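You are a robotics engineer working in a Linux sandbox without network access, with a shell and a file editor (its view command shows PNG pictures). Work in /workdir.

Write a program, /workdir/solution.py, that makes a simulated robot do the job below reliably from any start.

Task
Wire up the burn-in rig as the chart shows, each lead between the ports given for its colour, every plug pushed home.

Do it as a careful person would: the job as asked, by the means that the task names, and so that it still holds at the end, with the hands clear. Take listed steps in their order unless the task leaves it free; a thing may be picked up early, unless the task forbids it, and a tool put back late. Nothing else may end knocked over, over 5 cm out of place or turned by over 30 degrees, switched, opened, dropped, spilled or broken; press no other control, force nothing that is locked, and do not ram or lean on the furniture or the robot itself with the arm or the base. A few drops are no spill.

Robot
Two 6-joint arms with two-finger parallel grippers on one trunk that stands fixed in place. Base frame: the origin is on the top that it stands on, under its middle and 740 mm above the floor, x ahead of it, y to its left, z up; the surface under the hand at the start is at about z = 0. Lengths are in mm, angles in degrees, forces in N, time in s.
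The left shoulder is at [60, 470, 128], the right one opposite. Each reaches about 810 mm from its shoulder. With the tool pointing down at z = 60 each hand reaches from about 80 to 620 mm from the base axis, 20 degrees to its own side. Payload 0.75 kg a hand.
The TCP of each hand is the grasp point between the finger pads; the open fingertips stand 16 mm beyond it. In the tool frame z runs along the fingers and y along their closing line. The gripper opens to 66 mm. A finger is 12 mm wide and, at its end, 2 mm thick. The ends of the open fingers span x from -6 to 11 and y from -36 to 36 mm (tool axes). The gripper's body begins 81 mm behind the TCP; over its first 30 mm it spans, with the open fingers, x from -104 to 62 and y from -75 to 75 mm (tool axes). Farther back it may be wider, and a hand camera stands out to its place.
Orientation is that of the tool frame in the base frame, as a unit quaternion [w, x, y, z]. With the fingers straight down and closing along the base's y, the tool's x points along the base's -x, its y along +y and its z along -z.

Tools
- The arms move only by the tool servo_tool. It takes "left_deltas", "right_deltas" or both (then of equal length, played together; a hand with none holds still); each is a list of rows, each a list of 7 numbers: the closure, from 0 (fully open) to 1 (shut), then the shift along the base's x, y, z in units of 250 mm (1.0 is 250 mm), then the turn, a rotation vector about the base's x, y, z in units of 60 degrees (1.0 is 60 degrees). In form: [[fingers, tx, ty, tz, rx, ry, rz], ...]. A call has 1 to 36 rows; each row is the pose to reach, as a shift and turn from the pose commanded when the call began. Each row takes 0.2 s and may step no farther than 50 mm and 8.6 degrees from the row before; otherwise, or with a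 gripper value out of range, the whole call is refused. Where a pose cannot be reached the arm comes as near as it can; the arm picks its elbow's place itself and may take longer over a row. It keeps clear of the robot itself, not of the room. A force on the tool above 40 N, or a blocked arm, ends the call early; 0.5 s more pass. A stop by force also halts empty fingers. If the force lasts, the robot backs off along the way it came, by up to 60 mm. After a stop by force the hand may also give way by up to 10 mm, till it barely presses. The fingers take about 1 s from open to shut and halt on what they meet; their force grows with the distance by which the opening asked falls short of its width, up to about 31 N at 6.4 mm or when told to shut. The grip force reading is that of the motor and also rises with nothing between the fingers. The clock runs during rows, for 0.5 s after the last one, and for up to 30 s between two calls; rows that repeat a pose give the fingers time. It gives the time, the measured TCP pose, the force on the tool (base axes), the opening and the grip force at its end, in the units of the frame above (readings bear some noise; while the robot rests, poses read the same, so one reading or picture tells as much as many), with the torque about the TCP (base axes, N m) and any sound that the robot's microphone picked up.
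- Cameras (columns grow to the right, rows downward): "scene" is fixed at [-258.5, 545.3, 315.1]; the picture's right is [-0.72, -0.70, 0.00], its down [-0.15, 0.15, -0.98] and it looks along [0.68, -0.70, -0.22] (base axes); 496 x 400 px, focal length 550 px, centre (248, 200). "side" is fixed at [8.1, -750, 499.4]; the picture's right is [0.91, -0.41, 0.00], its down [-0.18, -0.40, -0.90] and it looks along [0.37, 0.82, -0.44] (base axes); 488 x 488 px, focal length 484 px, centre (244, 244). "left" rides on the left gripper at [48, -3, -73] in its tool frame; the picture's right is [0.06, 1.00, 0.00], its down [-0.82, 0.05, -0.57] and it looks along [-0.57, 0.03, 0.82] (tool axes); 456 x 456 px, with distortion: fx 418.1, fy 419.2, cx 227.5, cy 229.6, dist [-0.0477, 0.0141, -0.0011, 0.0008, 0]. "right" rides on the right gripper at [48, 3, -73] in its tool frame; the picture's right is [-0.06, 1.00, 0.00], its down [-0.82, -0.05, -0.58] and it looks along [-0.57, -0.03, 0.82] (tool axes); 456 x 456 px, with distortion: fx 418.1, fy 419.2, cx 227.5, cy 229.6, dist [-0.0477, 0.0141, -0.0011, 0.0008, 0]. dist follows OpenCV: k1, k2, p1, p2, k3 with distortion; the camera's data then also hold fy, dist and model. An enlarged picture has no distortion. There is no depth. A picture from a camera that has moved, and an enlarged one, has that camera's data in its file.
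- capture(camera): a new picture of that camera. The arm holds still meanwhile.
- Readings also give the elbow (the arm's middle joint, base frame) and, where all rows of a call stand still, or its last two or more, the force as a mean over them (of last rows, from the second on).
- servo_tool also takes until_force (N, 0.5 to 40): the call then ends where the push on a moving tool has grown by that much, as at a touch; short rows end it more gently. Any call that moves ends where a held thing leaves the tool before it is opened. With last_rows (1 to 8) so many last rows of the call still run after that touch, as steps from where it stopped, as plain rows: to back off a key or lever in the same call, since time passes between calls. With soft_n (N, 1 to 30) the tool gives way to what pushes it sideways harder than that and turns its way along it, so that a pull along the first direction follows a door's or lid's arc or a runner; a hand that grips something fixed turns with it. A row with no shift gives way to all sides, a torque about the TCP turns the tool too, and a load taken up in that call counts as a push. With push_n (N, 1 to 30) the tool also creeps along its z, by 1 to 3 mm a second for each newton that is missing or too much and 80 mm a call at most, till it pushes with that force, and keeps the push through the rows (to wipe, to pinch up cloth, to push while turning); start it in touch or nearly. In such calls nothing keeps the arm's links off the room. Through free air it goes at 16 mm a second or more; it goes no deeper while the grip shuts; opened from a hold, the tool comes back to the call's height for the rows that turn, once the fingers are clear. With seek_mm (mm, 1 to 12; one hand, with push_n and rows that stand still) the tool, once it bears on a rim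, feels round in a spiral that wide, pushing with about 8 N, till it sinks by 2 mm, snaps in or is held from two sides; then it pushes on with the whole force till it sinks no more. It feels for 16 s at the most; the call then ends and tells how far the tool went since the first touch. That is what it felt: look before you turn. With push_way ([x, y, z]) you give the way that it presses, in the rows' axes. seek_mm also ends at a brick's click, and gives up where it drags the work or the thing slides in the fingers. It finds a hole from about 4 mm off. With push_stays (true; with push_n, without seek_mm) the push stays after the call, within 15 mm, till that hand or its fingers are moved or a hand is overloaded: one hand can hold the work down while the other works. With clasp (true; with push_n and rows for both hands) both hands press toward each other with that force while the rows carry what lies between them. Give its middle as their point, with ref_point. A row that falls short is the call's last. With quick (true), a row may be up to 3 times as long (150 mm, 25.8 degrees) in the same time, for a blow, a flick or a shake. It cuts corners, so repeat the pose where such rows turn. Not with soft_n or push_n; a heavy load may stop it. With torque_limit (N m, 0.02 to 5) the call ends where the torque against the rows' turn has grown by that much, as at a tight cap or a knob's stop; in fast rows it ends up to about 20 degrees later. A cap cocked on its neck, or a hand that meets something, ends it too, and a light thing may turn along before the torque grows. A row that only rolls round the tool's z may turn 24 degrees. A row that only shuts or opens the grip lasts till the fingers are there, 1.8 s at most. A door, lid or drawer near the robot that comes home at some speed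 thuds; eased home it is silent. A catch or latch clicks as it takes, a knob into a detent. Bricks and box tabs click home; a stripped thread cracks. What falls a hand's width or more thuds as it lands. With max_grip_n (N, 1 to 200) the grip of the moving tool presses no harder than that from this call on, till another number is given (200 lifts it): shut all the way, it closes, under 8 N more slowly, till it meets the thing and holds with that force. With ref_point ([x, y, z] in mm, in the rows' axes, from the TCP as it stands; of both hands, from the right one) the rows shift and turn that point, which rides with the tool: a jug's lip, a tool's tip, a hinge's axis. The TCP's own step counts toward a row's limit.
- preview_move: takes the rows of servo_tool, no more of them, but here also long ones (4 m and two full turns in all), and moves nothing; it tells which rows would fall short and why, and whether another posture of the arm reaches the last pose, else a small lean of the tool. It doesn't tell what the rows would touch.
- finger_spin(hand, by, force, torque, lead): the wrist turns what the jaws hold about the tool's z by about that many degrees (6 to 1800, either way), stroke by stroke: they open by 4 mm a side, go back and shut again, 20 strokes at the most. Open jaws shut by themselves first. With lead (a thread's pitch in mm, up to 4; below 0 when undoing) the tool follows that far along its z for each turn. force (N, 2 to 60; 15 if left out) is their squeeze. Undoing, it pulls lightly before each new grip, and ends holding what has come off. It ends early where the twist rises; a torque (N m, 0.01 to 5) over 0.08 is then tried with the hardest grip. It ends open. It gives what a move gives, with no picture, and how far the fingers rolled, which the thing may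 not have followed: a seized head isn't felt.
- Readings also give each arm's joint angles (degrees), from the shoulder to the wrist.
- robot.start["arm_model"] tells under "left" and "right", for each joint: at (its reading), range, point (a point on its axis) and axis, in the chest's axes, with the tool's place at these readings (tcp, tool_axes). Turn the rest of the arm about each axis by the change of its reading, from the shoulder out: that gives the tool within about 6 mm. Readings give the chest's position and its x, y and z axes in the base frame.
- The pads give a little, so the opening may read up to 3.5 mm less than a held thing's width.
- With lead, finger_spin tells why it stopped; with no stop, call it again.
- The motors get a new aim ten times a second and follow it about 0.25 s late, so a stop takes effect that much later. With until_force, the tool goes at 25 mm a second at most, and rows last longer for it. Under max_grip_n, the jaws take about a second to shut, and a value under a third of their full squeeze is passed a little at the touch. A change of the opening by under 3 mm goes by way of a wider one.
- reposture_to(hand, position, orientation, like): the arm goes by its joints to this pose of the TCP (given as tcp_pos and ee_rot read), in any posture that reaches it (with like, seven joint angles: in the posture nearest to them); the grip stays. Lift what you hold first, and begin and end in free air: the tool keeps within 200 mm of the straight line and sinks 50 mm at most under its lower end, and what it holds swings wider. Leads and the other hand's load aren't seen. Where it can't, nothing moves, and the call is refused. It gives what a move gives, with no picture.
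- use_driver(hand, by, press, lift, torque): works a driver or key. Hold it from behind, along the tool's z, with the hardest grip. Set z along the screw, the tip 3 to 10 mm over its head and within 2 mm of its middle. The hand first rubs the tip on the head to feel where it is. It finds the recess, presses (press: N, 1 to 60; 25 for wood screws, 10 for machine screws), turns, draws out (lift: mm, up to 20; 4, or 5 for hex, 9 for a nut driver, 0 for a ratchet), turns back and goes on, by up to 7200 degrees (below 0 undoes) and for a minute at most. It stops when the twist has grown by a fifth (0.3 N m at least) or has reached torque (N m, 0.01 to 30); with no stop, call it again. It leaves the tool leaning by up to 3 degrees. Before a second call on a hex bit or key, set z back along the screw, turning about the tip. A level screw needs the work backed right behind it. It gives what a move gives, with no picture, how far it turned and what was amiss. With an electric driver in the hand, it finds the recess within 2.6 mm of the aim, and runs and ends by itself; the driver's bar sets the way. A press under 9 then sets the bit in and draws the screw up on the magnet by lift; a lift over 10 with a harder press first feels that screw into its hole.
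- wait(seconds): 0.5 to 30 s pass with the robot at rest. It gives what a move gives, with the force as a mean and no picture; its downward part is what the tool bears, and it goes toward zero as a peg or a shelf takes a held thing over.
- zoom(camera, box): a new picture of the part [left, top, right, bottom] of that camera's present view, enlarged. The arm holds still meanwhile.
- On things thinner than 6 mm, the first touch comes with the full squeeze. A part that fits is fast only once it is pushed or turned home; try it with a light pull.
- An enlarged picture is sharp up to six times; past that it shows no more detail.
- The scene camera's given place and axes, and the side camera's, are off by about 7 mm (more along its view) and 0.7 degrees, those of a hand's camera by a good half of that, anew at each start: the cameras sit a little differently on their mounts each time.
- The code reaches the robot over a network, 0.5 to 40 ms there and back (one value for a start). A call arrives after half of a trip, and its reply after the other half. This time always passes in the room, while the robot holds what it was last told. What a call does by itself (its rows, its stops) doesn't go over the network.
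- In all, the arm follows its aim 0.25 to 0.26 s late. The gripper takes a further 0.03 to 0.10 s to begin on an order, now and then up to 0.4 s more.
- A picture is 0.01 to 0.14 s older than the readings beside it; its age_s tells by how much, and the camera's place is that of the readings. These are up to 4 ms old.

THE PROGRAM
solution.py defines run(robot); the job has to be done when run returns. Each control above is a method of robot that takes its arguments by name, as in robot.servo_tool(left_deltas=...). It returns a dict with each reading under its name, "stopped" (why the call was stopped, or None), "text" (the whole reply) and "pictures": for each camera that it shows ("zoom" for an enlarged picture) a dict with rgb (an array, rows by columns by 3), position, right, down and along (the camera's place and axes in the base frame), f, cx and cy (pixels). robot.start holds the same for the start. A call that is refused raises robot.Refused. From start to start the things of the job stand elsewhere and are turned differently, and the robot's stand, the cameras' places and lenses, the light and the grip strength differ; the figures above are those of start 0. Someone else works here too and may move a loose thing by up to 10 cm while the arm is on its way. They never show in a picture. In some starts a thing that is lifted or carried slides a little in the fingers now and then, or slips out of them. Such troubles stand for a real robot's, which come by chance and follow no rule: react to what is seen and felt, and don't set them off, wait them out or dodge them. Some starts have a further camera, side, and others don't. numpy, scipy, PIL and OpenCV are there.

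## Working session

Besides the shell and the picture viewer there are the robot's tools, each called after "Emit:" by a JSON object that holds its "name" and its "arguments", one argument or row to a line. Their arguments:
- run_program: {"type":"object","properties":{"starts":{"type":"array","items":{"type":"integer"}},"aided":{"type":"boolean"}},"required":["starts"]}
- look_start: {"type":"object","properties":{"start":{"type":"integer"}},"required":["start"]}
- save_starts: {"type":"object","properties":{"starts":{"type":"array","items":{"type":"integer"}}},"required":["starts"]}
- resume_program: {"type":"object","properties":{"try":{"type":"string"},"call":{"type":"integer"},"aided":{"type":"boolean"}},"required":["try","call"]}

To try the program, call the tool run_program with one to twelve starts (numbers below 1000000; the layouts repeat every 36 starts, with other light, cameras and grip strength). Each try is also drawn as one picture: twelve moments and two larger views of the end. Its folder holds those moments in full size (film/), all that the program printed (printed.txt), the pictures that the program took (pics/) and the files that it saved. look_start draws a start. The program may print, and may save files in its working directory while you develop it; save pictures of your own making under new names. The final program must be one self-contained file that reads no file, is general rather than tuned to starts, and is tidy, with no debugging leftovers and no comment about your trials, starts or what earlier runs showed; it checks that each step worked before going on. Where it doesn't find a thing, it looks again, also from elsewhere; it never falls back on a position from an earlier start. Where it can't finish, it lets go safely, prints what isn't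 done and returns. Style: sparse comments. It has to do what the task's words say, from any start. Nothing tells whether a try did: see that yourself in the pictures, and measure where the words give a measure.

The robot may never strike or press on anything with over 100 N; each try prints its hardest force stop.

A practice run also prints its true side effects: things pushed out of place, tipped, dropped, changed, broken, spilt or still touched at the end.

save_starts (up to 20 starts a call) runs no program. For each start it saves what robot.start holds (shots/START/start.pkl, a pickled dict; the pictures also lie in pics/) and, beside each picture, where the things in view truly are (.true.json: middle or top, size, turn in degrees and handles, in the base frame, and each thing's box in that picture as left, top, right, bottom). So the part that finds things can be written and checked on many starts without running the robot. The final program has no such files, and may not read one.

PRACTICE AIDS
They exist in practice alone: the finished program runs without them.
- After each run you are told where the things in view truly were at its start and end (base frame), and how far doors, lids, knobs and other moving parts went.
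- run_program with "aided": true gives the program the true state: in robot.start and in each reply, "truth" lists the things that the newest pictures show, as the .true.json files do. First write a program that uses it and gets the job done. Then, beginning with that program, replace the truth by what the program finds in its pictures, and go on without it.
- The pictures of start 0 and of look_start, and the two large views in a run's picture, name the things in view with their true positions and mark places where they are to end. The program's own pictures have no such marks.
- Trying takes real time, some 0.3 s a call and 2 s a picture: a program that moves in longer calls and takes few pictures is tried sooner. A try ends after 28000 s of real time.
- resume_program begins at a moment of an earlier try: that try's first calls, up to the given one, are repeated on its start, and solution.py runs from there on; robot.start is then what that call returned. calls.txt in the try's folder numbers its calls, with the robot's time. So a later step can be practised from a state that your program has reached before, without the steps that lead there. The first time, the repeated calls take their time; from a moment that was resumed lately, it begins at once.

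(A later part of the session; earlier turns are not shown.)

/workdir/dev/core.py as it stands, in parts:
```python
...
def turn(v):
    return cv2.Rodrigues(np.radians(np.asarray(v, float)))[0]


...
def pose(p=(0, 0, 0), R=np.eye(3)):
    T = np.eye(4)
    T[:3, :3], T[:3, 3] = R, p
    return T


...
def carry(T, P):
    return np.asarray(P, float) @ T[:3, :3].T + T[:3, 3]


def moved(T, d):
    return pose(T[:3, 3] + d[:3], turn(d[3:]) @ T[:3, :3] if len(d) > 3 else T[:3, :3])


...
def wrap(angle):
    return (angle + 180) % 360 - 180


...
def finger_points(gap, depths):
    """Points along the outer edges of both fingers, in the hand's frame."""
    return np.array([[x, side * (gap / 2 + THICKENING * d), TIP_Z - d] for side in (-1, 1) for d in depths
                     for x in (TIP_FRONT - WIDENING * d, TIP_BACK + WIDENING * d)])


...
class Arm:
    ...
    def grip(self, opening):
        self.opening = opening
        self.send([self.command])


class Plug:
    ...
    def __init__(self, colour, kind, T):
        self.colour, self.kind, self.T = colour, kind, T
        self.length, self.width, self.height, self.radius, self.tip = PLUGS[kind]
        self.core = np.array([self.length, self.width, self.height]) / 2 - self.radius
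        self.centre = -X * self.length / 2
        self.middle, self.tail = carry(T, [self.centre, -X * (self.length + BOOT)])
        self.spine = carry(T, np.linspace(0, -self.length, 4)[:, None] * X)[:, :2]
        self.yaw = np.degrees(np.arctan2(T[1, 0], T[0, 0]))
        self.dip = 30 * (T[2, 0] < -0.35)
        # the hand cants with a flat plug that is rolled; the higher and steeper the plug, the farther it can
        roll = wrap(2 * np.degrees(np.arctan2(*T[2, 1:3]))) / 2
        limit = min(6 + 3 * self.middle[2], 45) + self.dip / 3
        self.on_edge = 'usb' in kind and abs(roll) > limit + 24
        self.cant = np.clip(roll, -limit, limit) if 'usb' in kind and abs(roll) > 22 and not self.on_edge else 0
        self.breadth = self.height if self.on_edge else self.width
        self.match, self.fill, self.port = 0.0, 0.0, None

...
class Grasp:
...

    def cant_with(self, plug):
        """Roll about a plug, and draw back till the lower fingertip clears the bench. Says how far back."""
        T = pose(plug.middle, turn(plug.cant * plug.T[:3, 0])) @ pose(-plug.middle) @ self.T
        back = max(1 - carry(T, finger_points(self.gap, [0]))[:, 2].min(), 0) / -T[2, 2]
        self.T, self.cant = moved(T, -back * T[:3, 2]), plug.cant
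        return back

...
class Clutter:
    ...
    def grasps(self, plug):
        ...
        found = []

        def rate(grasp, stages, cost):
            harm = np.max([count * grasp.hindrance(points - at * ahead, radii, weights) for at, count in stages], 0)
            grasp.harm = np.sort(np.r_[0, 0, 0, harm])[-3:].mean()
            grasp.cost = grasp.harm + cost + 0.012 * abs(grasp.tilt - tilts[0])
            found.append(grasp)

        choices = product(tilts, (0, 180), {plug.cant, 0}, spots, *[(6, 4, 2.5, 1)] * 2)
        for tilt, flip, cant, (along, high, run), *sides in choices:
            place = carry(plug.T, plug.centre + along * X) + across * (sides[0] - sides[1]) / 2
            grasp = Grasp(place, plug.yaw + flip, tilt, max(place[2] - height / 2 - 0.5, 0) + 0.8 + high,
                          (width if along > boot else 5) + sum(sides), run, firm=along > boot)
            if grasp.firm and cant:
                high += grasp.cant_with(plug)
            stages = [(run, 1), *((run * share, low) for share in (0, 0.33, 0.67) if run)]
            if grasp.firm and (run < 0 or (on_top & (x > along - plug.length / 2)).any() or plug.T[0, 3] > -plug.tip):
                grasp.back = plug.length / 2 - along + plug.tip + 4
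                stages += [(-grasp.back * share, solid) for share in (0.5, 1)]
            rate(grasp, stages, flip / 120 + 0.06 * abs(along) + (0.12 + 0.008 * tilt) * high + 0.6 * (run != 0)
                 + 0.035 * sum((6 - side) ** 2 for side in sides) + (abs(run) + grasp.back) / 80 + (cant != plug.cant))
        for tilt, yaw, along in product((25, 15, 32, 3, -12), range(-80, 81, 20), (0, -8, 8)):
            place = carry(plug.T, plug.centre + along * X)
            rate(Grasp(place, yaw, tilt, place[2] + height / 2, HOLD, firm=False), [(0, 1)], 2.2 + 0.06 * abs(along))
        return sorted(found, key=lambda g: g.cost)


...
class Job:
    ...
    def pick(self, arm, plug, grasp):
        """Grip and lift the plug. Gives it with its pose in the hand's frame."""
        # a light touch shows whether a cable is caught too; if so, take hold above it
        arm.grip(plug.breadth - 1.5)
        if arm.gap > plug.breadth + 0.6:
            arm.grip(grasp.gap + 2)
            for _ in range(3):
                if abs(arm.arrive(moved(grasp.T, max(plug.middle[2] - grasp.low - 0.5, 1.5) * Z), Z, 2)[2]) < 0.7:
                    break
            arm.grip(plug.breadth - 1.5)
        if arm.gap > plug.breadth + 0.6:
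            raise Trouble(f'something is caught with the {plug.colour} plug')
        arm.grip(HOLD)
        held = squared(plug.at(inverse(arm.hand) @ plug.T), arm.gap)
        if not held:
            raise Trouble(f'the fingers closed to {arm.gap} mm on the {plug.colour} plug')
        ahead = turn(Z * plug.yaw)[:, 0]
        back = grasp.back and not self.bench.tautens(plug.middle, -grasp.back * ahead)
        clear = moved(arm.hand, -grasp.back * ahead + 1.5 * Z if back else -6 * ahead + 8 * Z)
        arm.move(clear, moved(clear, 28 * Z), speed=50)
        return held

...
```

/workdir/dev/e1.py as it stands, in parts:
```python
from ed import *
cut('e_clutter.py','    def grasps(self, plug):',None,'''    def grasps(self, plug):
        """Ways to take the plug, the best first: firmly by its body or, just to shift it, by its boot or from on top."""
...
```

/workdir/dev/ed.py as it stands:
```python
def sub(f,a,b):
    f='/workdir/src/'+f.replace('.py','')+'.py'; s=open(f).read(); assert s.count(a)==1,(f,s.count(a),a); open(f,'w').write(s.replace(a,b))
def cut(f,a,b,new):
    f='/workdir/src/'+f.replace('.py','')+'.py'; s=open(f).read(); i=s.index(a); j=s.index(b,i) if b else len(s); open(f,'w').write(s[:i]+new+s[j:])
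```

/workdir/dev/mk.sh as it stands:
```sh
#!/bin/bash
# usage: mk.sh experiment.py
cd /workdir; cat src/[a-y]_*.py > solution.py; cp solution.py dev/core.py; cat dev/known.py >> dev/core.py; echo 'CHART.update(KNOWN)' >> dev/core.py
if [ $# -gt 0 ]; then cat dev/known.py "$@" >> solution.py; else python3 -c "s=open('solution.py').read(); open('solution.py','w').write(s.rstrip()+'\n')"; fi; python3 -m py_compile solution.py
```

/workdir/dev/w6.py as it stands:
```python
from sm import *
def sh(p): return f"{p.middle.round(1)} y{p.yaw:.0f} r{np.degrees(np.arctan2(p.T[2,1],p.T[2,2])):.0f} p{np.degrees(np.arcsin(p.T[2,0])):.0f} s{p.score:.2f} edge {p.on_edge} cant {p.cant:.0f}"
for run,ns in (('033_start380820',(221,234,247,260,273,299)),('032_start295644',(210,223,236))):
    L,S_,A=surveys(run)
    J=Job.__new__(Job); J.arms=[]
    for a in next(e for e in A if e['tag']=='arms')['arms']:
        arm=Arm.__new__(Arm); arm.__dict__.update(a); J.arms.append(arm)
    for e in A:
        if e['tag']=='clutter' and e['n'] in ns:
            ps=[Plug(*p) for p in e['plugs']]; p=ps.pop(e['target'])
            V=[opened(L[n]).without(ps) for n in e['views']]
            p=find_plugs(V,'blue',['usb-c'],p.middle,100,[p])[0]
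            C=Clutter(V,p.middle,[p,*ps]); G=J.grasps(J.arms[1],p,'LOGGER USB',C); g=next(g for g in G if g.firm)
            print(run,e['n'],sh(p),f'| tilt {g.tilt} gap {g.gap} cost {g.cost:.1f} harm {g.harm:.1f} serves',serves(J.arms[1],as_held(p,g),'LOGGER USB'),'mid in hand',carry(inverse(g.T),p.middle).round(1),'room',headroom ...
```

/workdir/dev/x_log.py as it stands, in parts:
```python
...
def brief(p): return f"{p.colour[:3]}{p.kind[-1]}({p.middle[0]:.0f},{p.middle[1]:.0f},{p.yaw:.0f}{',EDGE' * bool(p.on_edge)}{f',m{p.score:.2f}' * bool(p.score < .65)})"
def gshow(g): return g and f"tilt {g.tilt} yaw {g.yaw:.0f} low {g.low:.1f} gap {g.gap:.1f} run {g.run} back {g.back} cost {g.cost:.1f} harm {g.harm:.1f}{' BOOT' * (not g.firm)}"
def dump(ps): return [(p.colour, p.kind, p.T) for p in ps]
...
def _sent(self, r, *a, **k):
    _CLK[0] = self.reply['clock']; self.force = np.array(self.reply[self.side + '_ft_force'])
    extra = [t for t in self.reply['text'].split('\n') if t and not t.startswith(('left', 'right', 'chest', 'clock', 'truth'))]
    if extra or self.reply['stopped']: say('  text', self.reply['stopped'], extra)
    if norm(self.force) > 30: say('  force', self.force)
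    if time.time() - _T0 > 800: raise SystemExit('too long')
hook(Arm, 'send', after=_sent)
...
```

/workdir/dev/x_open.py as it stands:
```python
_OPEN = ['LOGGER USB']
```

```bash
cd /workdir/dev; python3 - <<'EOF'
from ed import *
cut('d_plug','        roll = wrap(2','        self.breadth','''        self.roll = wrap(2 * np.degrees(np.arctan2(*T[2, 1:3]))) / 2 * ('usb' in kind)
        limit = min(6 + 3 * self.middle[2], 45) + self.dip / 3
        self.on_edge = 'usb' in kind and abs(self.roll) > limit + 24
        rolled = abs(self.roll) > 22 and not self.on_edge
        self.cants = {np.sign(self.roll) * min(abs(self.roll) - less, limit) for less in (0, 12, 22) if rolled}
''')
cut('e_clutter','    def cant_with(','        return back','''    def cant_about(self, plug, cant):
        """Roll about a plug, and draw back till the lower fingertip clears the bench. Says how far back."""
        T = pose(plug.middle, turn(cant * plug.T[:3, 0])) @ pose(-plug.middle) @ self.T
        back = max(1 - carry(T, finger_points(self.gap, [0]))[:, 2].min(), 0) / -T[2, 2]
        self.T, self.cant = moved(T, -back * T[:3, 2]), cant
''')
sub('e_clutter','{plug.cant, 0}','plug.cants | {0}')
sub('e_clutter','grasp.cant_with(plug)','grasp.cant_about(plug, cant)')
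sub('e_clutter',' / 80 + (cant != plug.cant))',' / 80\n                 + min(abs(plug.roll - cant) / 30, 1.2) * bool(plug.cants))')
sub('g_job','''        arm.grip(plug.breadth - 1.5)
        if arm.gap > plug.breadth + 0.6:
            arm.grip(grasp.gap + 2)''','''        light = max(plug.breadth - 1.5, 9)
        arm.grip(light)
        if arm.gap > plug.breadth + 0.6:
            arm.grip(grasp.gap + 2)''')
sub('g_job','''            arm.grip(plug.breadth - 1.5)
''','''            arm.grip(light)
''')
EOF
sed -i 's/_T0 > 800/_T0 > 1200/; s/ yaw {g.yaw:.0f} low/ yaw {g.yaw:.0f} cant {g.cant:.0f} low/' x_log.py
./mk.sh dev/x_log.py dev/x_open.py dev/x_res.py; cd /workdir/dev; sed -i "s/ cant {p.cant:.0f}//; s/| tilt {g.tilt}/| cant {g.cant:.0f} tilt {g.tilt}/; s/('032_start295644',(210,223,236))/('036_start295644',(74,87,113))/" w6.py; time python3 w6.py | cut -c1-170
```

```text
033_start380820 221 [-128.2 -211.7    8.1] y-5 r141 p1 s0.95 edge False | cant -17 tilt 25 gap 23 cost 0.9 harm 0.0 serves True mid in hand [ 2.6  1.  14.2] room 1.0
033_start380820 234 [-125.4 -199.4    7.4] y3 r152 p-0 s0.93 edge False | cant -6 tilt 25 gap 25 cost 0.7 harm 0.0 serves True mid in hand [ 2.6  0.  14.2] room 1.8
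033_start380820 247 [-124.5 -187.7    8. ] y9 r-31 p-1 s0.94 edge False | cant -19 tilt 25 gap 23 cost 0.7 harm 0.0 serves True mid in hand [ 2.6  1.  14.6] room 1.0
033_start380820 260 [-145.2 -188.9    7.9] y9 r-38 p0 s0.94 edge False | cant -16 tilt 25 gap 23 cost 0.9 harm 0.0 serves True mid in hand [ 2.6  1.  14.3] room 1.0
033_start380820 273 [-144.9 -177.2    8. ] y19 r-36 p0 s0.90 edge False | cant -14 tilt 25 gap 23 cost 0.9 harm 0.0 serves True mid in hand [ 2.6  1.  14.2] room 1.4
033_start380820 299 [ -62.5 -138.1    8.8] y-2 r-0 p-18 s0.89 edge False | cant 0 tilt 25 gap 25 cost 0.8 harm 0.8 serves True mid in hand [ 2.6  0.  14.2] room 4.6
036_start295644 74 [-109.3  -99.    13.3] y-34 r76 p-32 s0.84 edge False | cant 0 tilt 3 gap 25 cost 1.2 harm 0.0 serves True mid in hand [ 3.2  0.  12.1] room 9.1
036_start295644 87 [-104.6  -89.7   13.7] y-31 r77 p-33 s0.94 edge False | cant 0 tilt 3 gap 25 cost 1.2 harm 0.0 serves True mid in hand [ 3.2  0.  12.1] room 9.5
036_start295644 113 [ -94.3 -103.1   11.4] y-18 r55 p-16 s0.91 edge False | cant 0 tilt 25 gap 25 cost 1.2 harm 0.0 serves True mid in hand [ 2.6  0.  14.2] room 7.2
real	0m54.135s
user	0m53.258s
sys	0m1.720s
```

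```bash
cd /workdir && ls src dev old && wc -l src/* && cat dev/mk.sh && cat src/e_clutter.py
```

```text
dev:
__pycache__
all36.py
ba0.pkl
ba0.py
bench36.pkl
c1.py
c2.py
c3.py
c4.py
cache36.py
cam.py
core.py
e1.py
ed.py
fits.pkl
fits2.pkl
g1.py
kin.py
known.py
l1.py
ld.py
lg.sh
m.py
mk.sh
mont.py
mont2.py
o1.txt
o2.txt
obs.pkl
obs2.pkl
p1.py
p2.py
p3.py
plot.py
plugs36.pkl
q1.py
q2.py
q3.py
q4.py
q5.py
r1.py
r2.py
r3.py
r4.py
r5.py
r6.py
r7.py
r8.py
r9.py
rig.py
s1.py
s10.py
s11.py
s12.py
s13.py
s14.py
s15.py
s16.py
s17.py
s18.py
s2.py
s3.py
s4.py
s5.py
s9.py
s9b.py
sm.py
surv13.pkl
sv.py
t1.py
t2.py
t3.py
t4.py
t5.py
t6.py
t7.py
t8.py
u1.py
u2.py
u3.py
u4.py
vis.py
w1.py
w2.py
w3.py
w4.py
w5.py
w6.py
w7.py
x1.py
x2.py
x3.py
x4.py
x5.py
x6.py
x7.py
x_ab.py
x_arc.py
x_arr.py
x_common.py
x_log.py
x_open.py
x_res.py
x_tw.py
z1.py

old:
solution_final_a.py
solution_final_b.py
src_after024
src_b
src_v1
src_v2
src_v3

src:
a_head.py
b_view.py
c_arm.py
d_plug.py
e_clutter.py
f_bench.py
g_job.py
  140 src/a_head.py
  306 src/b_view.py
  303 src/c_arm.py
  224 src/d_plug.py
  138 src/e_clutter.py
  272 src/f_bench.py
  543 src/g_job.py
 1926 total
#!/bin/bash
# usage: mk.sh experiment.py
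cd /workdir; cat src/[a-y]_*.py > solution.py; cp solution.py dev/core.py; cat dev/known.py >> dev/core.py; echo 'CHART.update(KNOWN)' >> dev/core.py
if [ $# -gt 0 ]; then cat dev/known.py "$@" >> solution.py; else python3 -c "s=open('solution.py').read(); open('solution.py','w').write(s.rstrip()+'\n')"; fi; python3 -m py_compile solution.py
def cable_points(views, colour, grid, pixels, plugs):
    """The points of the grid that lie in the middle of a cable of this colour in the views."""
    values = []
    for view, uv in zip(views, pixels):
        scale = norm(view.T[:3, 3] - grid.mean(0)) / view.f[0]
        others = np.max([p for c, p in view.paints.items() if c != colour], 0) > 0.5
        blind = view.hidden.copy()
        blind[[0, -1]] = blind[:, [0, -1]] = True
        for plug in plugs:
            if plug.colour == colour:
                blind |= view.covered(plug.skin, 1.2 / scale)
        own = (view.paints[colour] > 0.5) & ~blind & ~others
        inside, outside = (cv2.distanceTransform(m.astype(np.uint8), cv2.DIST_L2, 5) * scale for m in (own, ~own))
        blind |= cv2.dilate((inside > 5).astype(np.uint8), np.ones([int(11 / scale)] * 2)) > 0
        value = np.clip(cv2.GaussianBlur(np.minimum(inside - outside, 1.8), (0, 0), 0.8) + 0.3, -4, 2)
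        values.append(sample(np.where(blind, 0, np.where(others, np.maximum(value, -0.3), value)), uv))
    values = np.array(values)
    kept = np.flatnonzero((values.sum(0) > 2.4 + 0.2 * len(views)) & ((values > 1.2).sum(0) >= 2))
    score, votes = values[:, kept].sum(0), values[:, kept] > 0.5
    wins = np.zeros(len(kept))
    for view, uv, vote in zip(views, pixels, votes):
        best = np.zeros(view.grey.shape, np.float32)
        at = tuple(np.rint(uv[kept][vote]).astype(int).T[::-1])
        np.maximum.at(best, at, score[vote])
        wins[vote] += score[vote] > 0.87 * cv2.dilate(best, np.ones((5, 5)))[at]
    points = grid[kept[wins >= np.maximum(2, votes.sum(0) - 1)]]
    tree = KDTree(points)
    count, pieces = connected_components(tree.sparse_distance_matrix(tree, 3))
    spans = np.array([norm(np.ptp(points[pieces == k], axis=0)) for k in range(count)])
    return points[spans[pieces] > 9]


def above(T):
    """Where a hand comes down from to this pose."""
    return moved(T, -24 * T[:3, 2] + 12 * Z)


class Grasp:
    """Where the hand goes to take hold of something, how wide it opens, and how much speaks against it.

    The fingers come down run mm ahead of the place and slide to it; they draw what they hold back before they lift it.
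    """

    def __init__(self, place, yaw, tilt, low=1.0, gap=25.0, run=0, firm=True):
        R = attitude(tilt, yaw)
        pad = np.array([*place[:2], low + (TIP_BACK - TIP_FRONT) / 2 * abs(R[2, 0])])
        self.T = pose(pad - R @ [(TIP_FRONT + TIP_BACK) / 2, 0, TIP_Z], R)
        self.yaw, self.tilt, self.low, self.gap, self.run = yaw, tilt, low, gap, run
        self.firm, self.cant, self.back, self.harm, self.cost = firm, 0, 0, 0, 0

    def cant_about(self, plug, cant):
        """Roll about a plug, and draw back till the lower fingertip clears the bench. Says how far back."""
        T = pose(plug.middle, turn(cant * plug.T[:3, 0])) @ pose(-plug.middle) @ self.T
        back = max(1 - carry(T, finger_points(self.gap, [0]))[:, 2].min(), 0) / -T[2, 2]
        self.T, self.cant = moved(T, -back * T[:3, 2]), cant
        return back

    def hindrance(self, points, radii, weights):
        """For each point, how badly the fingers would meet it: from brushing it aside to catching it."""
        x, y, z = ((points - self.T[:3, 3]) @ self.T[:3, :3]).T
        depth = np.maximum(TIP_Z - z, 0)
        beside = np.maximum(TIP_FRONT - x, x - TIP_BACK) - WIDENING * depth
        met = ramp(np.maximum(beside - 0.7, z - TIP_Z) - radii, 0.5, -1.2)
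        out = abs(y) - self.gap / 2
        caught = ramp(out + 2 * (radii == 0), 1.8, 0)
        return met * (weights * ramp(out - THICKENING * depth - radii, 1.5, -2) + 5 * caught)


class Clutter:
    """What lies around a place: points along the cables' middles, and the plugs."""

    def __init__(self, views, middle, plugs, reach=70):
        self.plugs = plugs
        grid = lattice(np.arange(middle[0] - reach, min(middle[0] + reach, -12)),
                       np.arange(middle[1] - reach, middle[1] + reach), np.arange(CABLE, 34)).reshape(-1, 3)
        pixels = [view.px(grid).astype(np.float32) for view in views]
        cables = [cable_points(views, colour, grid, pixels, plugs) for colour in COLOURS]
        colours, points = np.repeat(COLOURS, [len(c) for c in cables]), np.vstack(cables)
        real = np.ones(len(points), bool)
        for plug in plugs:
            local = carry(inverse(plug.T), points)
            real &= plug.clearance(local) > np.where(colours == plug.colour, 1.4, 0.3)
            metal = norm(np.maximum(abs(local - X * plug.tip / 2) - np.r_[plug.tip, HOLES[plug.kind]] / 2, 0))
            real &= ~np.isin(colours, ['black', 'white']) | (metal > 0.5)
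        self.colours, self.points = colours[real], points[real]

    def obstacles(self, plug):
        """The points near a plug that are not its own, their radii, and how bad it is to brush them."""
        local = carry(inverse(plug.T), self.points)
        behind = -local[:, 0] - plug.length
        own = (self.colours == plug.colour) & (behind > -1) & (abs(local[:, 1]) < 5 + 0.25 * behind)
        parts = [(self.points[~own], CABLE, 0.8)]
        parts += [(p.skin, *((1, 12) if p.port else (0, 1.5))) for p in self.plugs if p is not plug]
        table = np.vstack([np.c_[points, np.tile(rest, (len(points), 1))] for points, *rest in parts])
        table = table[abs((table[:, :3] - plug.middle) @ turn(Z * plug.yaw)[:, 1]) < 36]
        return table[:, :3], table[:, 3], table[:, 4]

    def grasps(self, plug):
        """Ways to take the plug, the best first: firmly by its body or, just to shift it, by its boot or its top."""
        points, radii, weights = self.obstacles(plug)
        width, height = plug.breadth, plug.width + plug.height - plug.breadth
        ahead, across, _ = axes = turn(Z * plug.yaw).T
        x, y, z = axes @ (points - plug.T[:3, 3]).T
        on_top = (abs(y) < width / 2 + 1) & (x < plug.tip + 1) & (z > 1.5)
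        solid = radii < CABLE
        low = solid | (points[:, 2] < plug.middle[2] - 0.5)
        tilts = (3, 10) if plug.on_edge else (3, -12, 15) if plug.dip else (25, 15, 32, 3)
        boot = -plug.length / 2 - 9
        spots = [*product((0, -5, 5), (0, 1.8, 3.3), [0]), *product([0], [0], (-45, -35, -26, -18, 18, 26, 35)),
                 (boot, 0, 0)]
        found = []

        def rate(grasp, stages, cost):
            harm = np.max([count * grasp.hindrance(points - at * ahead, radii, weights) for at, count in stages], 0)
            grasp.harm = np.sort(np.r_[0, 0, 0, harm])[-3:].mean()
            grasp.cost = grasp.harm + cost + 0.012 * abs(grasp.tilt - tilts[0])
            found.append(grasp)

        choices = product(tilts, (0, 180), plug.cants | {0}, spots, *[(6, 4, 2.5, 1)] * 2)
        for tilt, flip, cant, (along, high, run), *sides in choices:
            place = carry(plug.T, plug.centre + along * X) + across * (sides[0] - sides[1]) / 2
            grasp = Grasp(place, plug.yaw + flip, tilt, max(place[2] - height / 2 - 0.5, 0) + 0.8 + high,
                          (width if along > boot else 5) + sum(sides), run, firm=along > boot)
            if grasp.firm and cant:
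                high += grasp.cant_about(plug, cant)
            stages = [(run, 1), *((run * share, low) for share in (0, 0.33, 0.67) if run)]
            if grasp.firm and (run < 0 or (on_top & (x > along - plug.length / 2)).any() or plug.T[0, 3] > -plug.tip):
                grasp.back = plug.length / 2 - along + plug.tip + 4
                stages += [(-grasp.back * share, solid) for share in (0.5, 1)]
            rate(grasp, stages, flip / 120 + 0.06 * abs(along) + (0.12 + 0.008 * tilt) * high + 0.6 * (run != 0)
                 + 0.035 * sum((6 - side) ** 2 for side in sides) + (abs(run) + grasp.back) / 80
                 + min(abs(plug.roll - cant) / 30, 1.2) * bool(plug.cants))
        for tilt, yaw, along in product((25, 15, 32, 3, -12), range(-80, 81, 20), (0, -8, 8)):
            place = carry(plug.T, plug.centre + along * X)
            rate(Grasp(place, yaw, tilt, place[2] + height / 2, HOLD, firm=False), [(0, 1)], 2.2 + 0.06 * abs(along))
        return sorted(found, key=lambda g: g.cost)
```

```bash
cd /workdir && cat src/a_head.py src/b_view.py
```

```text
"""Wire up the burn-in rig.

All places are in the rig's frame: x into its front face, y to the left, z up from the bench, in mm and degrees.
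Each arm calibrates itself against the rig's ports and lettering.
"""
from contextlib import suppress
from copy import copy
from functools import cached_property, lru_cache
from itertools import combinations, permutations, product

import cv2
import numpy as np
from scipy import ndimage
from scipy.linalg import block_diag
from scipy.optimize import least_squares
from scipy.sparse import coo_matrix
from scipy.sparse.csgraph import connected_components, dijkstra
from scipy.spatial import KDTree
from scipy.spatial.transform import Rotation

# how the chart prints each lead's colour, against white paper
INKS = {'black': (0.1, 0.1, 0.1), 'red': (0.85, 0.2, 0.2), 'yellow': (1, 0.8, 0.2), 'blue': (0.2, 0.4, 0.85),
        'green': (0.25, 0.6, 0.3), 'white': (1, 1, 1)}
COLOURS = list(INKS)
# the two ports of each lead, filled in when the chart is read
CHART = dict.fromkeys(COLOURS, ())
# port: kind, y, and the width, y and z of its label
PORTS = {
    'SUPPLY OUT': ('dc', 252.9, 14.3, 253.0, 38.0),
    'HUB DC': ('dc', 194.0, 9.2, 193.9, 38.07),
    'HUB 1': ('usb-a', 152.0, 2.8, 152.45, 38.0),
    'HUB 2': ('usb-a', 110.0, 3.9, 110.15, 38.13),
    'HUB 3': ('usb-a', 68.0, 3.9, 68.15, 37.97),
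    'DOCK A IN': ('usb-c', 16.0, 6.9, 15.9, 38.03),
    'DOCK A SENSE': ('jack', -26.1, 22.6, -26.3, 38.04),
    'DOCK B IN': ('usb-c', -76.2, 6.9, -76.3, 38.03),
    'DOCK B SENSE': ('jack', -118.3, 22.6, -118.5, 38.04),
    'LOGGER USB': ('usb-c', -171.4, 14.0, -171.5, 38.1),
    'LOGGER A': ('jack', -213.5, 5.0, -213.55, 37.92),
    'LOGGER B': ('jack', -255.55, 4.2, -255.6, 38.0),
}
PORT_Z, RIG_TOP, CARRY_Z = 24.0, 46.1, 65.0
HOLES = {'dc': (6.3, 6.3), 'usb-a': (13.0, 5.3), 'usb-c': (9.4, 3.7), 'jack': (4.4, 4.4)}
# plug: length, width, height and corner radius of its body, length of its metal tip
PLUGS = {'dc': (28, 12, 11, 3.8, 10), 'usb-a': (30, 17, 10, 2.1, 9), 'usb-c': (26, 13, 9, 2.25, 6.5),
         'jack': (27, 11, 10, 3.5, 14)}
# length of the boot behind a plug; radius and length of a cable
BOOT, CABLE, LEAD = 12.0, 1.75, 370.0
# box: grey of its case, grey of its print
SHADES = {'SUPPLY': (30, 140), 'HUB': (90, 15), 'DOCK A': (135, 15), 'DOCK B': (135, 15), 'LOGGER': (40, 140)}
# lettering on the lids: box, text, x, y, width, height
LIDS = [
    ('SUPPLY', 'SUPPLY', 10.3, 252.35, 46.5, 8.3), ('SUPPLY', '12V 3A', 26.3, 252.95, 22, 5),
    ('HUB', 'HUB', 10.3, 130.85, 25.5, 8.2), ('HUB', 'PELWISKET', 58.6, 130.7, 38.5, 5),
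    ('DOCK A', 'DOCK', 10.35, -0.1, 35.5, 8.2), ('DOCK A', 'A', 10.55, -23.55, 7.6, 8.2),
    ('DOCK B', 'DOCK', 10.4, -92.25, 35.5, 8.2), ('DOCK B', 'B', 10.35, -115.9, 7, 8.2),
    ('LOGGER', 'LOGGER', 10.4, -213.9, 51, 8.3),
]
X, Y, Z = np.eye(3)
# openings of the fingers: the widest, and one that holds a plug hard but cannot crush a cable
GAP, HOLD = 66.0, 2.2
# the edge of a fingertip in the hand's frame, and how fast the finger widens and thickens from there
TIP_Z, TIP_FRONT, TIP_BACK = 16.0, -1.8, 8.7
WIDENING, THICKENING = 0.19, 0.47


class Trouble(Exception):
    """A step did not work out."""


class Unseen(Trouble):
    """A plug is not to be seen where it should be."""


def turn(v):
    return cv2.Rodrigues(np.radians(np.asarray(v, float)))[0]


def turn_of(R):
    return np.degrees(Rotation.from_matrix(R).as_rotvec())


def norm(v):
    return np.linalg.norm(v, axis=-1)


def unit(v):
    return v / np.maximum(norm(v), 1e-9)[..., None]


def pose(p=(0, 0, 0), R=np.eye(3)):
    T = np.eye(4)
    T[:3, :3], T[:3, 3] = R, p
    return T


def inverse(T):
    return pose(-T[:3, :3].T @ T[:3, 3], T[:3, :3].T)


def carry(T, P):
    return np.asarray(P, float) @ T[:3, :3].T + T[:3, 3]


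def moved(T, d):
    return pose(T[:3, 3] + d[:3], turn(d[3:]) @ T[:3, :3] if len(d) > 3 else T[:3, :3])


def between(A, B):
    return np.r_[B[:3, 3] - A[:3, 3], turn_of(B[:3, :3] @ A[:3, :3].T)]


def attitude(tilt, yaw=0.0):
    """The hand pointing down, its fingers swung forward by tilt."""
    return turn(Z * yaw) @ turn(Y * (180 - tilt))


def wrap(angle):
    return (angle + 180) % 360 - 180


def peak(a, b, c):
    return 0.5 * (a - c) / np.minimum(a - 2 * b + c, -1e-9)


def ramp(x, low, high):
    return np.clip((x - low) / (high - low), 0, 1)


def lattice(*axes):
    return np.stack(np.meshgrid(*axes, indexing='ij'), -1).astype(float)


MAT = lattice(np.arange(-300, -25, 4), np.arange(-400, 270, 4), [0]).reshape(-1, 3)


def socket(port):
    return pose([0, PORTS[port][1], PORT_Z])


class View:
    """A picture with the pose T of its camera."""

    def __init__(self, picture):
        self.rgb = picture['rgb'].astype(np.float32)
        self.grey = cv2.GaussianBlur(self.rgb[..., :2].mean(2), (0, 0), 0.6)
        self.size = np.array(self.grey.shape[::-1])
        self.f = np.array([picture['f'], picture.get('fy', picture['f'])])
        self.c = np.array([picture['cx'], picture['cy']]) - 0.5
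        self.dist = np.array(picture.get('dist', np.zeros(5)), float)
        axes = np.array([picture['right'], picture['down'], picture['along']]).T
        self.reported = pose(picture['position'], Rotation.from_matrix(axes).as_matrix())
        self.T = self.reported
        self.fingers = self.hidden = np.zeros(self.grey.shape, bool)

    def px(self, P, T=None):
        T = self.T if T is None else T
        c = (np.asarray(P, float) - T[:3, 3]) @ T[:3, :3]
        z = np.maximum(c[..., 2], 1)
        x, y = np.clip(c[..., 0] / z, -2, 2), np.clip(c[..., 1] / z, -2, 2)
        k1, k2, p1, p2 = self.dist[:4]
        r = x * x + y * y
        g = 1 + k1 * r + k2 * r * r + 2 * (p1 * y + p2 * x)
        return np.stack([x * g + p2 * r, y * g + p1 * r], -1) * self.f + self.c

    def shows(self, uv):
        k = np.rint(uv).astype(int)
        inside = ((k >= 1) & (k < self.size - 1)).all(-1)
        k = np.clip(k, 0, self.size - 1)
        return inside & ~self.hidden[k[..., 1], k[..., 0]]

    def merit(self, P):
        """How well it shows some points on the bench: the nearer and the steeper, the better."""
        ray = self.T[:3, 3] - P
        return self.shows(self.px(P)) * 300 * ray[..., 2] / norm(ray) ** 2

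    def covered(self, P, margin=0):
        """The pixels behind the convex hull of some points."""
        mask = np.zeros(self.grey.shape, np.uint8)
        hull = cv2.convexHull(np.rint(self.px(P)).astype(np.int32))
        cv2.fillConvexPoly(mask, hull, 1)
        cv2.polylines(mask, [hull], True, 1, 1 + 2 * int(margin))
        return mask > 0

    def finger(self, side, gap, margin=0):
        points = [[x, side * (gap / 2 + y), TIP_Z - d] for d in (0, 70) for y in (0, 0.4 + THICKENING * d)
                  for x in (TIP_FRONT - WIDENING * d, TIP_BACK + WIDENING * d)]
        return self.covered(carry(self.hand, points), margin)

    def hide_fingers(self, gap):
        self.fingers = self.hidden = self.finger(-1, gap, 5) | self.finger(1, gap, 5)

    def hide_only_pads(self, gap):
        pads = [lattice((-25, TIP_BACK + 1), side * (gap / 2 + np.array([0.6, 2])), (0, TIP_Z)) for side in (-1, 1)]
        self.hidden = np.any([self.covered(carry(self.hand, pad.reshape(-1, 3))) for pad in pads], 0)

    def without(self, plugs):
        """The same picture with these plugs blanked out."""
        view = copy(self)
        view.hidden = np.any([self.hidden, *(self.covered(plug.skin, 1) for plug in plugs)], 0)
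        return view

    @cached_property
    def balanced(self):
        """The picture in units of the mat's grey."""
        uv = self.px(MAT)
        uv = uv[self.shows(uv) & (sample(self.fingers.astype(np.float32), uv) == 0)]
        seen = sample(self.rgb, uv) if len(uv) > 30 else self.rgb[~self.fingers]
        grey = seen[np.ptp(seen, axis=1) <= np.percentile(np.ptp(seen, axis=1), 70)]
        return self.rgb / np.maximum(np.percentile(grey, 60, axis=0), 10).astype(np.float32)

    @cached_property
    def paints(self):
        """For each lead, how much each pixel looks like it."""
        image = cv2.GaussianBlur(self.balanced, (0, 0), 0.7)
        r, g, b = cv2.split(image)
        top, low = image.max(2), image.min(2)
        tint = (top - low) / (top + 0.3)
        mat = ((tint < 0.1) & (abs(g - 1) < 0.4) & ~self.hidden).astype(np.float32)
        light = (cv2.blur(g * mat, (91, 91)) + 0.02) / (cv2.blur(mat, (91, 91)) + 0.02)

        def over(p, q):
            return (p - q) / (p + q + 0.3)

        black, shiny = (ramp(top / light, *limits) * ramp(tint, 0.3, 0.2) * ~self.fingers
                        for limits in ((0.6, 0.4), (0.76, 0.62)))
        return {'black': np.maximum(black, shiny * cv2.morphologyEx(black, cv2.MORPH_CLOSE, np.ones((19, 19)))),
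                'red': ramp(over(r, g), 0.17, 0.35) * ramp(over(r, g) - over(g, b), -0.05, 0.1),
                'yellow': ramp(over(g, b), 0.23, 0.43) * ramp(over(r, g), -0.08, 0),
                'blue': ramp(over(b, g), 0.08, 0.24),
                'green': ramp(over(g, np.maximum(r, b)), 0.05, 0.2),
                'white': ramp(low / light, 1.15, 1.45) * ramp(tint, 0.27, 0.19)}

    @cached_property
    def bare(self):
        """How much each pixel shows no lead at all."""
        return 1 - np.max(list(self.paints.values()), 0)

    @cached_property
    def contrasts(self):
        """For each lead, a picture that falls off at the outline of its plugs."""
        return {**self.paints, 'black': -np.log(cv2.GaussianBlur(self.grey, (0, 0), 0.8) + 8),
                'white': 1.5 * cv2.GaussianBlur(self.balanced.min(2), (0, 0), 0.8)}


def sample(image, uv):
    uv = np.asarray(uv, np.float32)
    flat = uv.reshape(-1, 2)
    sheet = np.resize(flat, (len(flat) // 1000 + 1, 1000, 2))
    values = cv2.remap(image, sheet, None, cv2.INTER_LINEAR, borderMode=cv2.BORDER_REPLICATE)
    return values.reshape(-1, *image.shape[2:])[:len(flat)].reshape(uv.shape[:-1] + image.shape[2:])


class Mark:
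    """A flat pattern at a known place on the rig."""

    def __init__(self, name, place, down, size, art, ground, margin):
        self.name, self.place, self.axes = name, np.array(place, float), np.array([-Y, down])
        self.size, self.art = np.array(size, float), art.astype(np.float32)
        self.ground, self.margin = ground, margin

    def template(self, scale, blur=0.9):
        n = 2 * np.ceil((self.size / 2 + self.margin) * scale).astype(int) + 1
        shape = np.array(self.art.shape[::-1])
        k = self.size * scale * 3 / shape
        art = cv2.GaussianBlur(self.art, (0, 0), max(0.3, 0.4 / k[0]), sigmaY=max(0.3, 0.4 / k[1]))
        shift = (n * 3 - 1) / 2 - k * (shape - 1) / 2
        art = cv2.warpAffine(art, np.c_[np.diag(k), shift], tuple(n * 3), borderValue=self.ground)
        return cv2.GaussianBlur(cv2.resize(art, tuple(n), interpolation=cv2.INTER_AREA), (0, 0), blur)

    def find(self, view, reach):
        """Its pixel and how well it matches there, within reach pixels of where it is expected."""
        at = view.px(self.place)
        scale = norm(view.px(self.place + self.axes) - at)
        if not view.shows(at) or (scale * self.size).min() < 2.5 or (scale * self.size).max() > 400:
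            return None, 0.0
        template = self.template(scale)
        n = np.array(template.shape[::-1]) // 2 + reach
        grid = np.dstack(np.meshgrid(np.arange(-n[0], n[0] + 1), np.arange(-n[1], n[1] + 1))) / scale
        score = cv2.matchTemplate(sample(view.grey, view.px(self.place + grid @ self.axes)), template,
                                  cv2.TM_CCOEFF_NORMED)
        j, i = np.unravel_index(score.argmax(), score.shape)
        if min(i, j) == 0 or max(i, j) == 2 * reach:
            return None, 0.0
        shift = (np.array([i + peak(*score[j, i - 1:i + 2]), j + peak(*score[j - 1:j + 2, i])]) - reach) / scale
        corners = shift + (self.size / 2 + self.margin) * [[1, 1], [1, -1], [-1, 1], [-1, -1]]
        if not view.shows(view.px(self.place + corners @ self.axes)).all():
            return None, 0.0
        return view.px(self.place + shift @ self.axes), float(score[j, i])


def lettering(text, case, ink):
    sheet = np.zeros((200, 130 * len(text) + 60), np.uint8)
    cv2.putText(sheet, text, (30, 150), cv2.FONT_HERSHEY_SIMPLEX, 5, 255, 24)
    x, y, w, h = cv2.boundingRect(sheet)
    return case + (ink - case) * (sheet[y:y + h, x:x + w] / 255)


def rig_marks():
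    marks = []
    for port, (kind, y, width, label_y, label_z) in PORTS.items():
        box, text = port.rsplit(' ', 1)
        case, ink = SHADES[box]
        w, h = HOLES[kind]
        a, b = np.meshgrid(*(np.linspace(-1, 1, 160) * (s / 2 + 0.6) for s in (w, h)))
        out = np.hypot(a, b) - w / 2 if w == h else np.maximum(abs(a) - w / 2, abs(b) - h / 2)
        art = np.where(out < 0, 12, np.where(out < 0.61, 95, case))
        marks.append(Mark(port, (0, y, PORT_Z), -Z, (w + 1.2, h + 1.2), art, case, 2.0))
        marks.append(Mark(port + ' label', (0.37, label_y, label_z), -Z, (width, 6.1),
                          lettering(text, case, ink), case, 2.0))
    for box, text, x, y, w, h in LIDS:
        marks.append(Mark('lid', (x, y, RIG_TOP), -X, (w, h), lettering(text, *SHADES[box]), SHADES[box][0], 2.5))
    marks.append(Mark('display', (47.8, -213.6, RIG_TOP), -X, (92, 30), np.zeros((60, 184)), 1, 5.0))
    return marks


MARKS = rig_marks()


def locate(view, reaches):
    """Fit the camera's pose to the marks. Gives the marks that agree and the information matrix of the fit."""
    slack = np.array([20, 20, 20, 5, 5, 5.0])
    for reach in reaches:
        found = [(m, *m.find(view, reach)) for m in MARKS]
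        found = [(m, uv) for m, uv, score in found if score > 0.7]
        if len(found) < 4:
            return [], None
        places, pixels = np.array([m.place for m, _ in found]), np.array([uv for _, uv in found])

        def misfit(d):
            return np.r_[(view.px(places, moved(view.T, d)) - pixels).ravel(), d / slack]

        fit = least_squares(misfit, np.zeros(6), loss='soft_l1', max_nfev=25)
        fit = least_squares(misfit, fit.x, loss='cauchy', f_scale=0.5, max_nfev=25)
        view.T = moved(view.T, fit.x)
    good = norm(view.px(places) - pixels) < 1.2
    at = view.px(places[good])
    J = np.array([(view.px(places[good], moved(view.T, d)) - at).ravel() for d in np.eye(6) * 0.01]) / 0.01
    return [m for (m, _), ok in zip(found, good) if ok], J @ J.T / 0.15 ** 2 + np.diag(slack ** -2)


def search_rig(view):
    """Find the rig by the names on its lids, with nothing known but the camera's reported pose."""
    guesses = []
    across, ahead = np.meshgrid(240 - np.arange(481.0), 180 - np.arange(361.0))
    grain = np.random.default_rng(0).random(across.shape, np.float32) * 3
    eye, along = view.reported[:3, 3], view.reported[:3, 2]
    middle = eye + along * (RIG_TOP - eye[2]) / min(along[2], -0.3)
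    for yaw in range(-20, 21, 5):
        R = turn(Z * yaw)
        plane = middle + np.dstack([ahead, across, 0 * across]) @ R.T
        image = sample(view.grey, view.px(plane, view.reported)) + grain
        for mark in MARKS:
            if mark.name == 'lid' and mark.size[0] > 25 and mark.size[1] > 6:
                template = mark.template(np.ones(2))
                score = cv2.matchTemplate(image, template, cv2.TM_CCOEFF_NORMED)
                j, i = np.unravel_index(score.argmax(), score.shape)
                place = plane[j + template.shape[0] // 2, i + template.shape[1] // 2]
                guesses.append((score[j, i], pose(place - R @ mark.place, R)))
    fits = []
    for _, rig in sorted(guesses, key=lambda g: -g[0])[:4]:
        view.T = inverse(rig) @ view.reported
        fits.append((*locate(view, (12, 4, 3)), view.T))
    marks, information, view.T = max(fits, key=lambda f: len(f[0]))
    return marks, information


def likeness(ink, text):
    """How much a patch of print looks like this text."""
    x, y, w, h = cv2.boundingRect((ink > 0.5 * ink.max()).astype(np.uint8))
    if w < 3 or h < 12:
        return -1
    word = cv2.resize(lettering(text.replace(' ', ''), 0, 1), (w, h), interpolation=cv2.INTER_AREA)
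    a, b = (cv2.GaussianBlur(image, (0, 0), 1.5).ravel() for image in (ink[y:y + h, x:x + w], word))
    return np.corrcoef(a, b)[0, 1] - np.log(w / h / 0.62 / len(text)) ** 2


def chart_entries(view):
    """For each boxed name on the chart: the colour of the lead drawn up to it, and its likeness to each port's name."""
    across, up = np.meshgrid(np.arange(450, -400, -0.5), np.arange(330, -10, -0.5))
    uv = view.px(np.dstack([130 + 0.34 * up, across, 0.94 * up]))
    grey = sample(view.grey, uv)
    ink = 1 - grey / (cv2.dilate(cv2.blur(grey, (5, 5)), np.ones((21, 21))) + 1)
    sheet = np.dstack([sample(view.rgb, uv), ink, view.shows(uv)]).astype(np.float32)
    for outline in cv2.findContours((ink < 0.13).astype(np.uint8), cv2.RETR_LIST, cv2.CHAIN_APPROX_SIMPLE)[0]:
        corners = outline[(outline[:, 0] @ [[-1, 1, 1, -1], [-1, -1, 1, 1]]).argmax(0), 0].astype(np.float32)
        sides = norm(corners - np.roll(corners, 1, 0)) / [56, 256, 56, 256]
        if abs(sides - 1).max() > 0.25 or abs(cv2.contourArea(outline) / cv2.contourArea(corners) - 1.05) > 0.07:
            continue
        H = cv2.getPerspectiveTransform(corners, np.float32([[20, 0], [276, 0], [276, 56], [20, 56]]))
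        cell = cv2.warpPerspective(sheet, H, (296, 56))
        text = cell[6:-6, 24:-24, 3]
        inked = np.flatnonzero(text.max(0) > max(0.5 * text.max(), 0.15))
        if cell[..., 4].min() < 0.5 or len(inked) < 30:
            continue
        paper, *ends = (np.median(part, (0, 1))[:3] for part in (cell, cell[22:34, 2:12], cell[22:34, -12:-2]))
        tint = max(ends / paper, key=lambda end: norm(end - 1))
        words = np.hsplit(text, [inked[np.diff(inked).argmax()] + 4])
        yield (min(INKS, key=lambda colour: norm(tint - INKS[colour])),
               np.array([sum(map(likeness, words, port.rsplit(' ', 1))) for port in PORTS]))


def wiring(entries):
    """The two ports for each colour, or None while the entries leave any doubt."""
    votes = np.zeros((len(PORTS), len(COLOURS)))
    for colour, likenesses in entries:
        second, best = np.sort(likenesses)[-2:]
        votes[likenesses.argmax(), COLOURS.index(colour)] += best > 0.7 and best - second > 0.05
    chart = {colour: tuple(port for port, row in zip(PORTS, votes) if row[k] > 0.7 * row.sum())
             for k, colour in enumerate(COLOURS)}
    return chart if all(len(ports) == 2 for ports in chart.values()) else None


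def edge_line(grey, a, b, outward):
    """The straight dark-to-light edge near the stretch from a to b."""
    normal = (b - a)[::-1] * [1, -1] / norm(b - a)
    normal *= np.sign(normal @ outward)
    steps = np.arange(-5, 5.01, 0.25)
    points = a + (b - a) * np.linspace(0.15, 0.85, 16)[:, None]
    rise = np.gradient(sample(grey, points[:, None] + steps[:, None] * normal), axis=1)
    weight = np.maximum(rise - 0.4 * rise.max(1, keepdims=True), 0) + 1e-9
    points = points + ((weight * steps).sum(1) / weight.sum(1))[:, None] * normal
    dx, dy, x, y = cv2.fitLine(points.astype(np.float32), cv2.DIST_HUBER, 0, 0.01, 0.01).ravel()
    return np.cross([x, y, 1], [dx, dy, 0])


def finger_corners(views):
    """Pixels of the front and back corner of each open fingertip: what stays dark from view to view."""
    view, corners = views[-1], []
    grey = cv2.GaussianBlur(np.percentile([v.rgb.max(2) for v in views], 55, axis=0), (0, 0), 0.7)
    padded = np.pad(np.log(grey + 10), 100, 'edge')
    for inward in (1, -1):
        tip = view.px(carry(view.hand, [[x, -inward * GAP / 2, TIP_Z] for x in (TIP_FRONT, TIP_BACK)]))
        i, j = np.rint(tip.mean(0)).astype(int)
        shape = 1 - view.finger(-inward, GAP)[j - 36:j + 36, i - 30:i + 30].astype(np.float32)
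        score = cv2.matchTemplate(padded[j + 4:j + 196, i + 10:i + 190], shape, cv2.TM_CCOEFF_NORMED)
        front, back = tip + cv2.minMaxLoc(score)[3] - 60
        for _ in range(2):
            end = edge_line(grey, back, front, [inward, 0])
            points = np.cross(end, [edge_line(grey, front, front + [-9 * inward, 23], [inward, 0]),
                                    edge_line(grey, back + [-5 * inward, 2], back + [-35 * inward, 12], [0, -1])])
            front, back = points[:, :2] / (points[:, 2:] + 1e-12)
        corners += [front, back]
    return np.array(corners)
```

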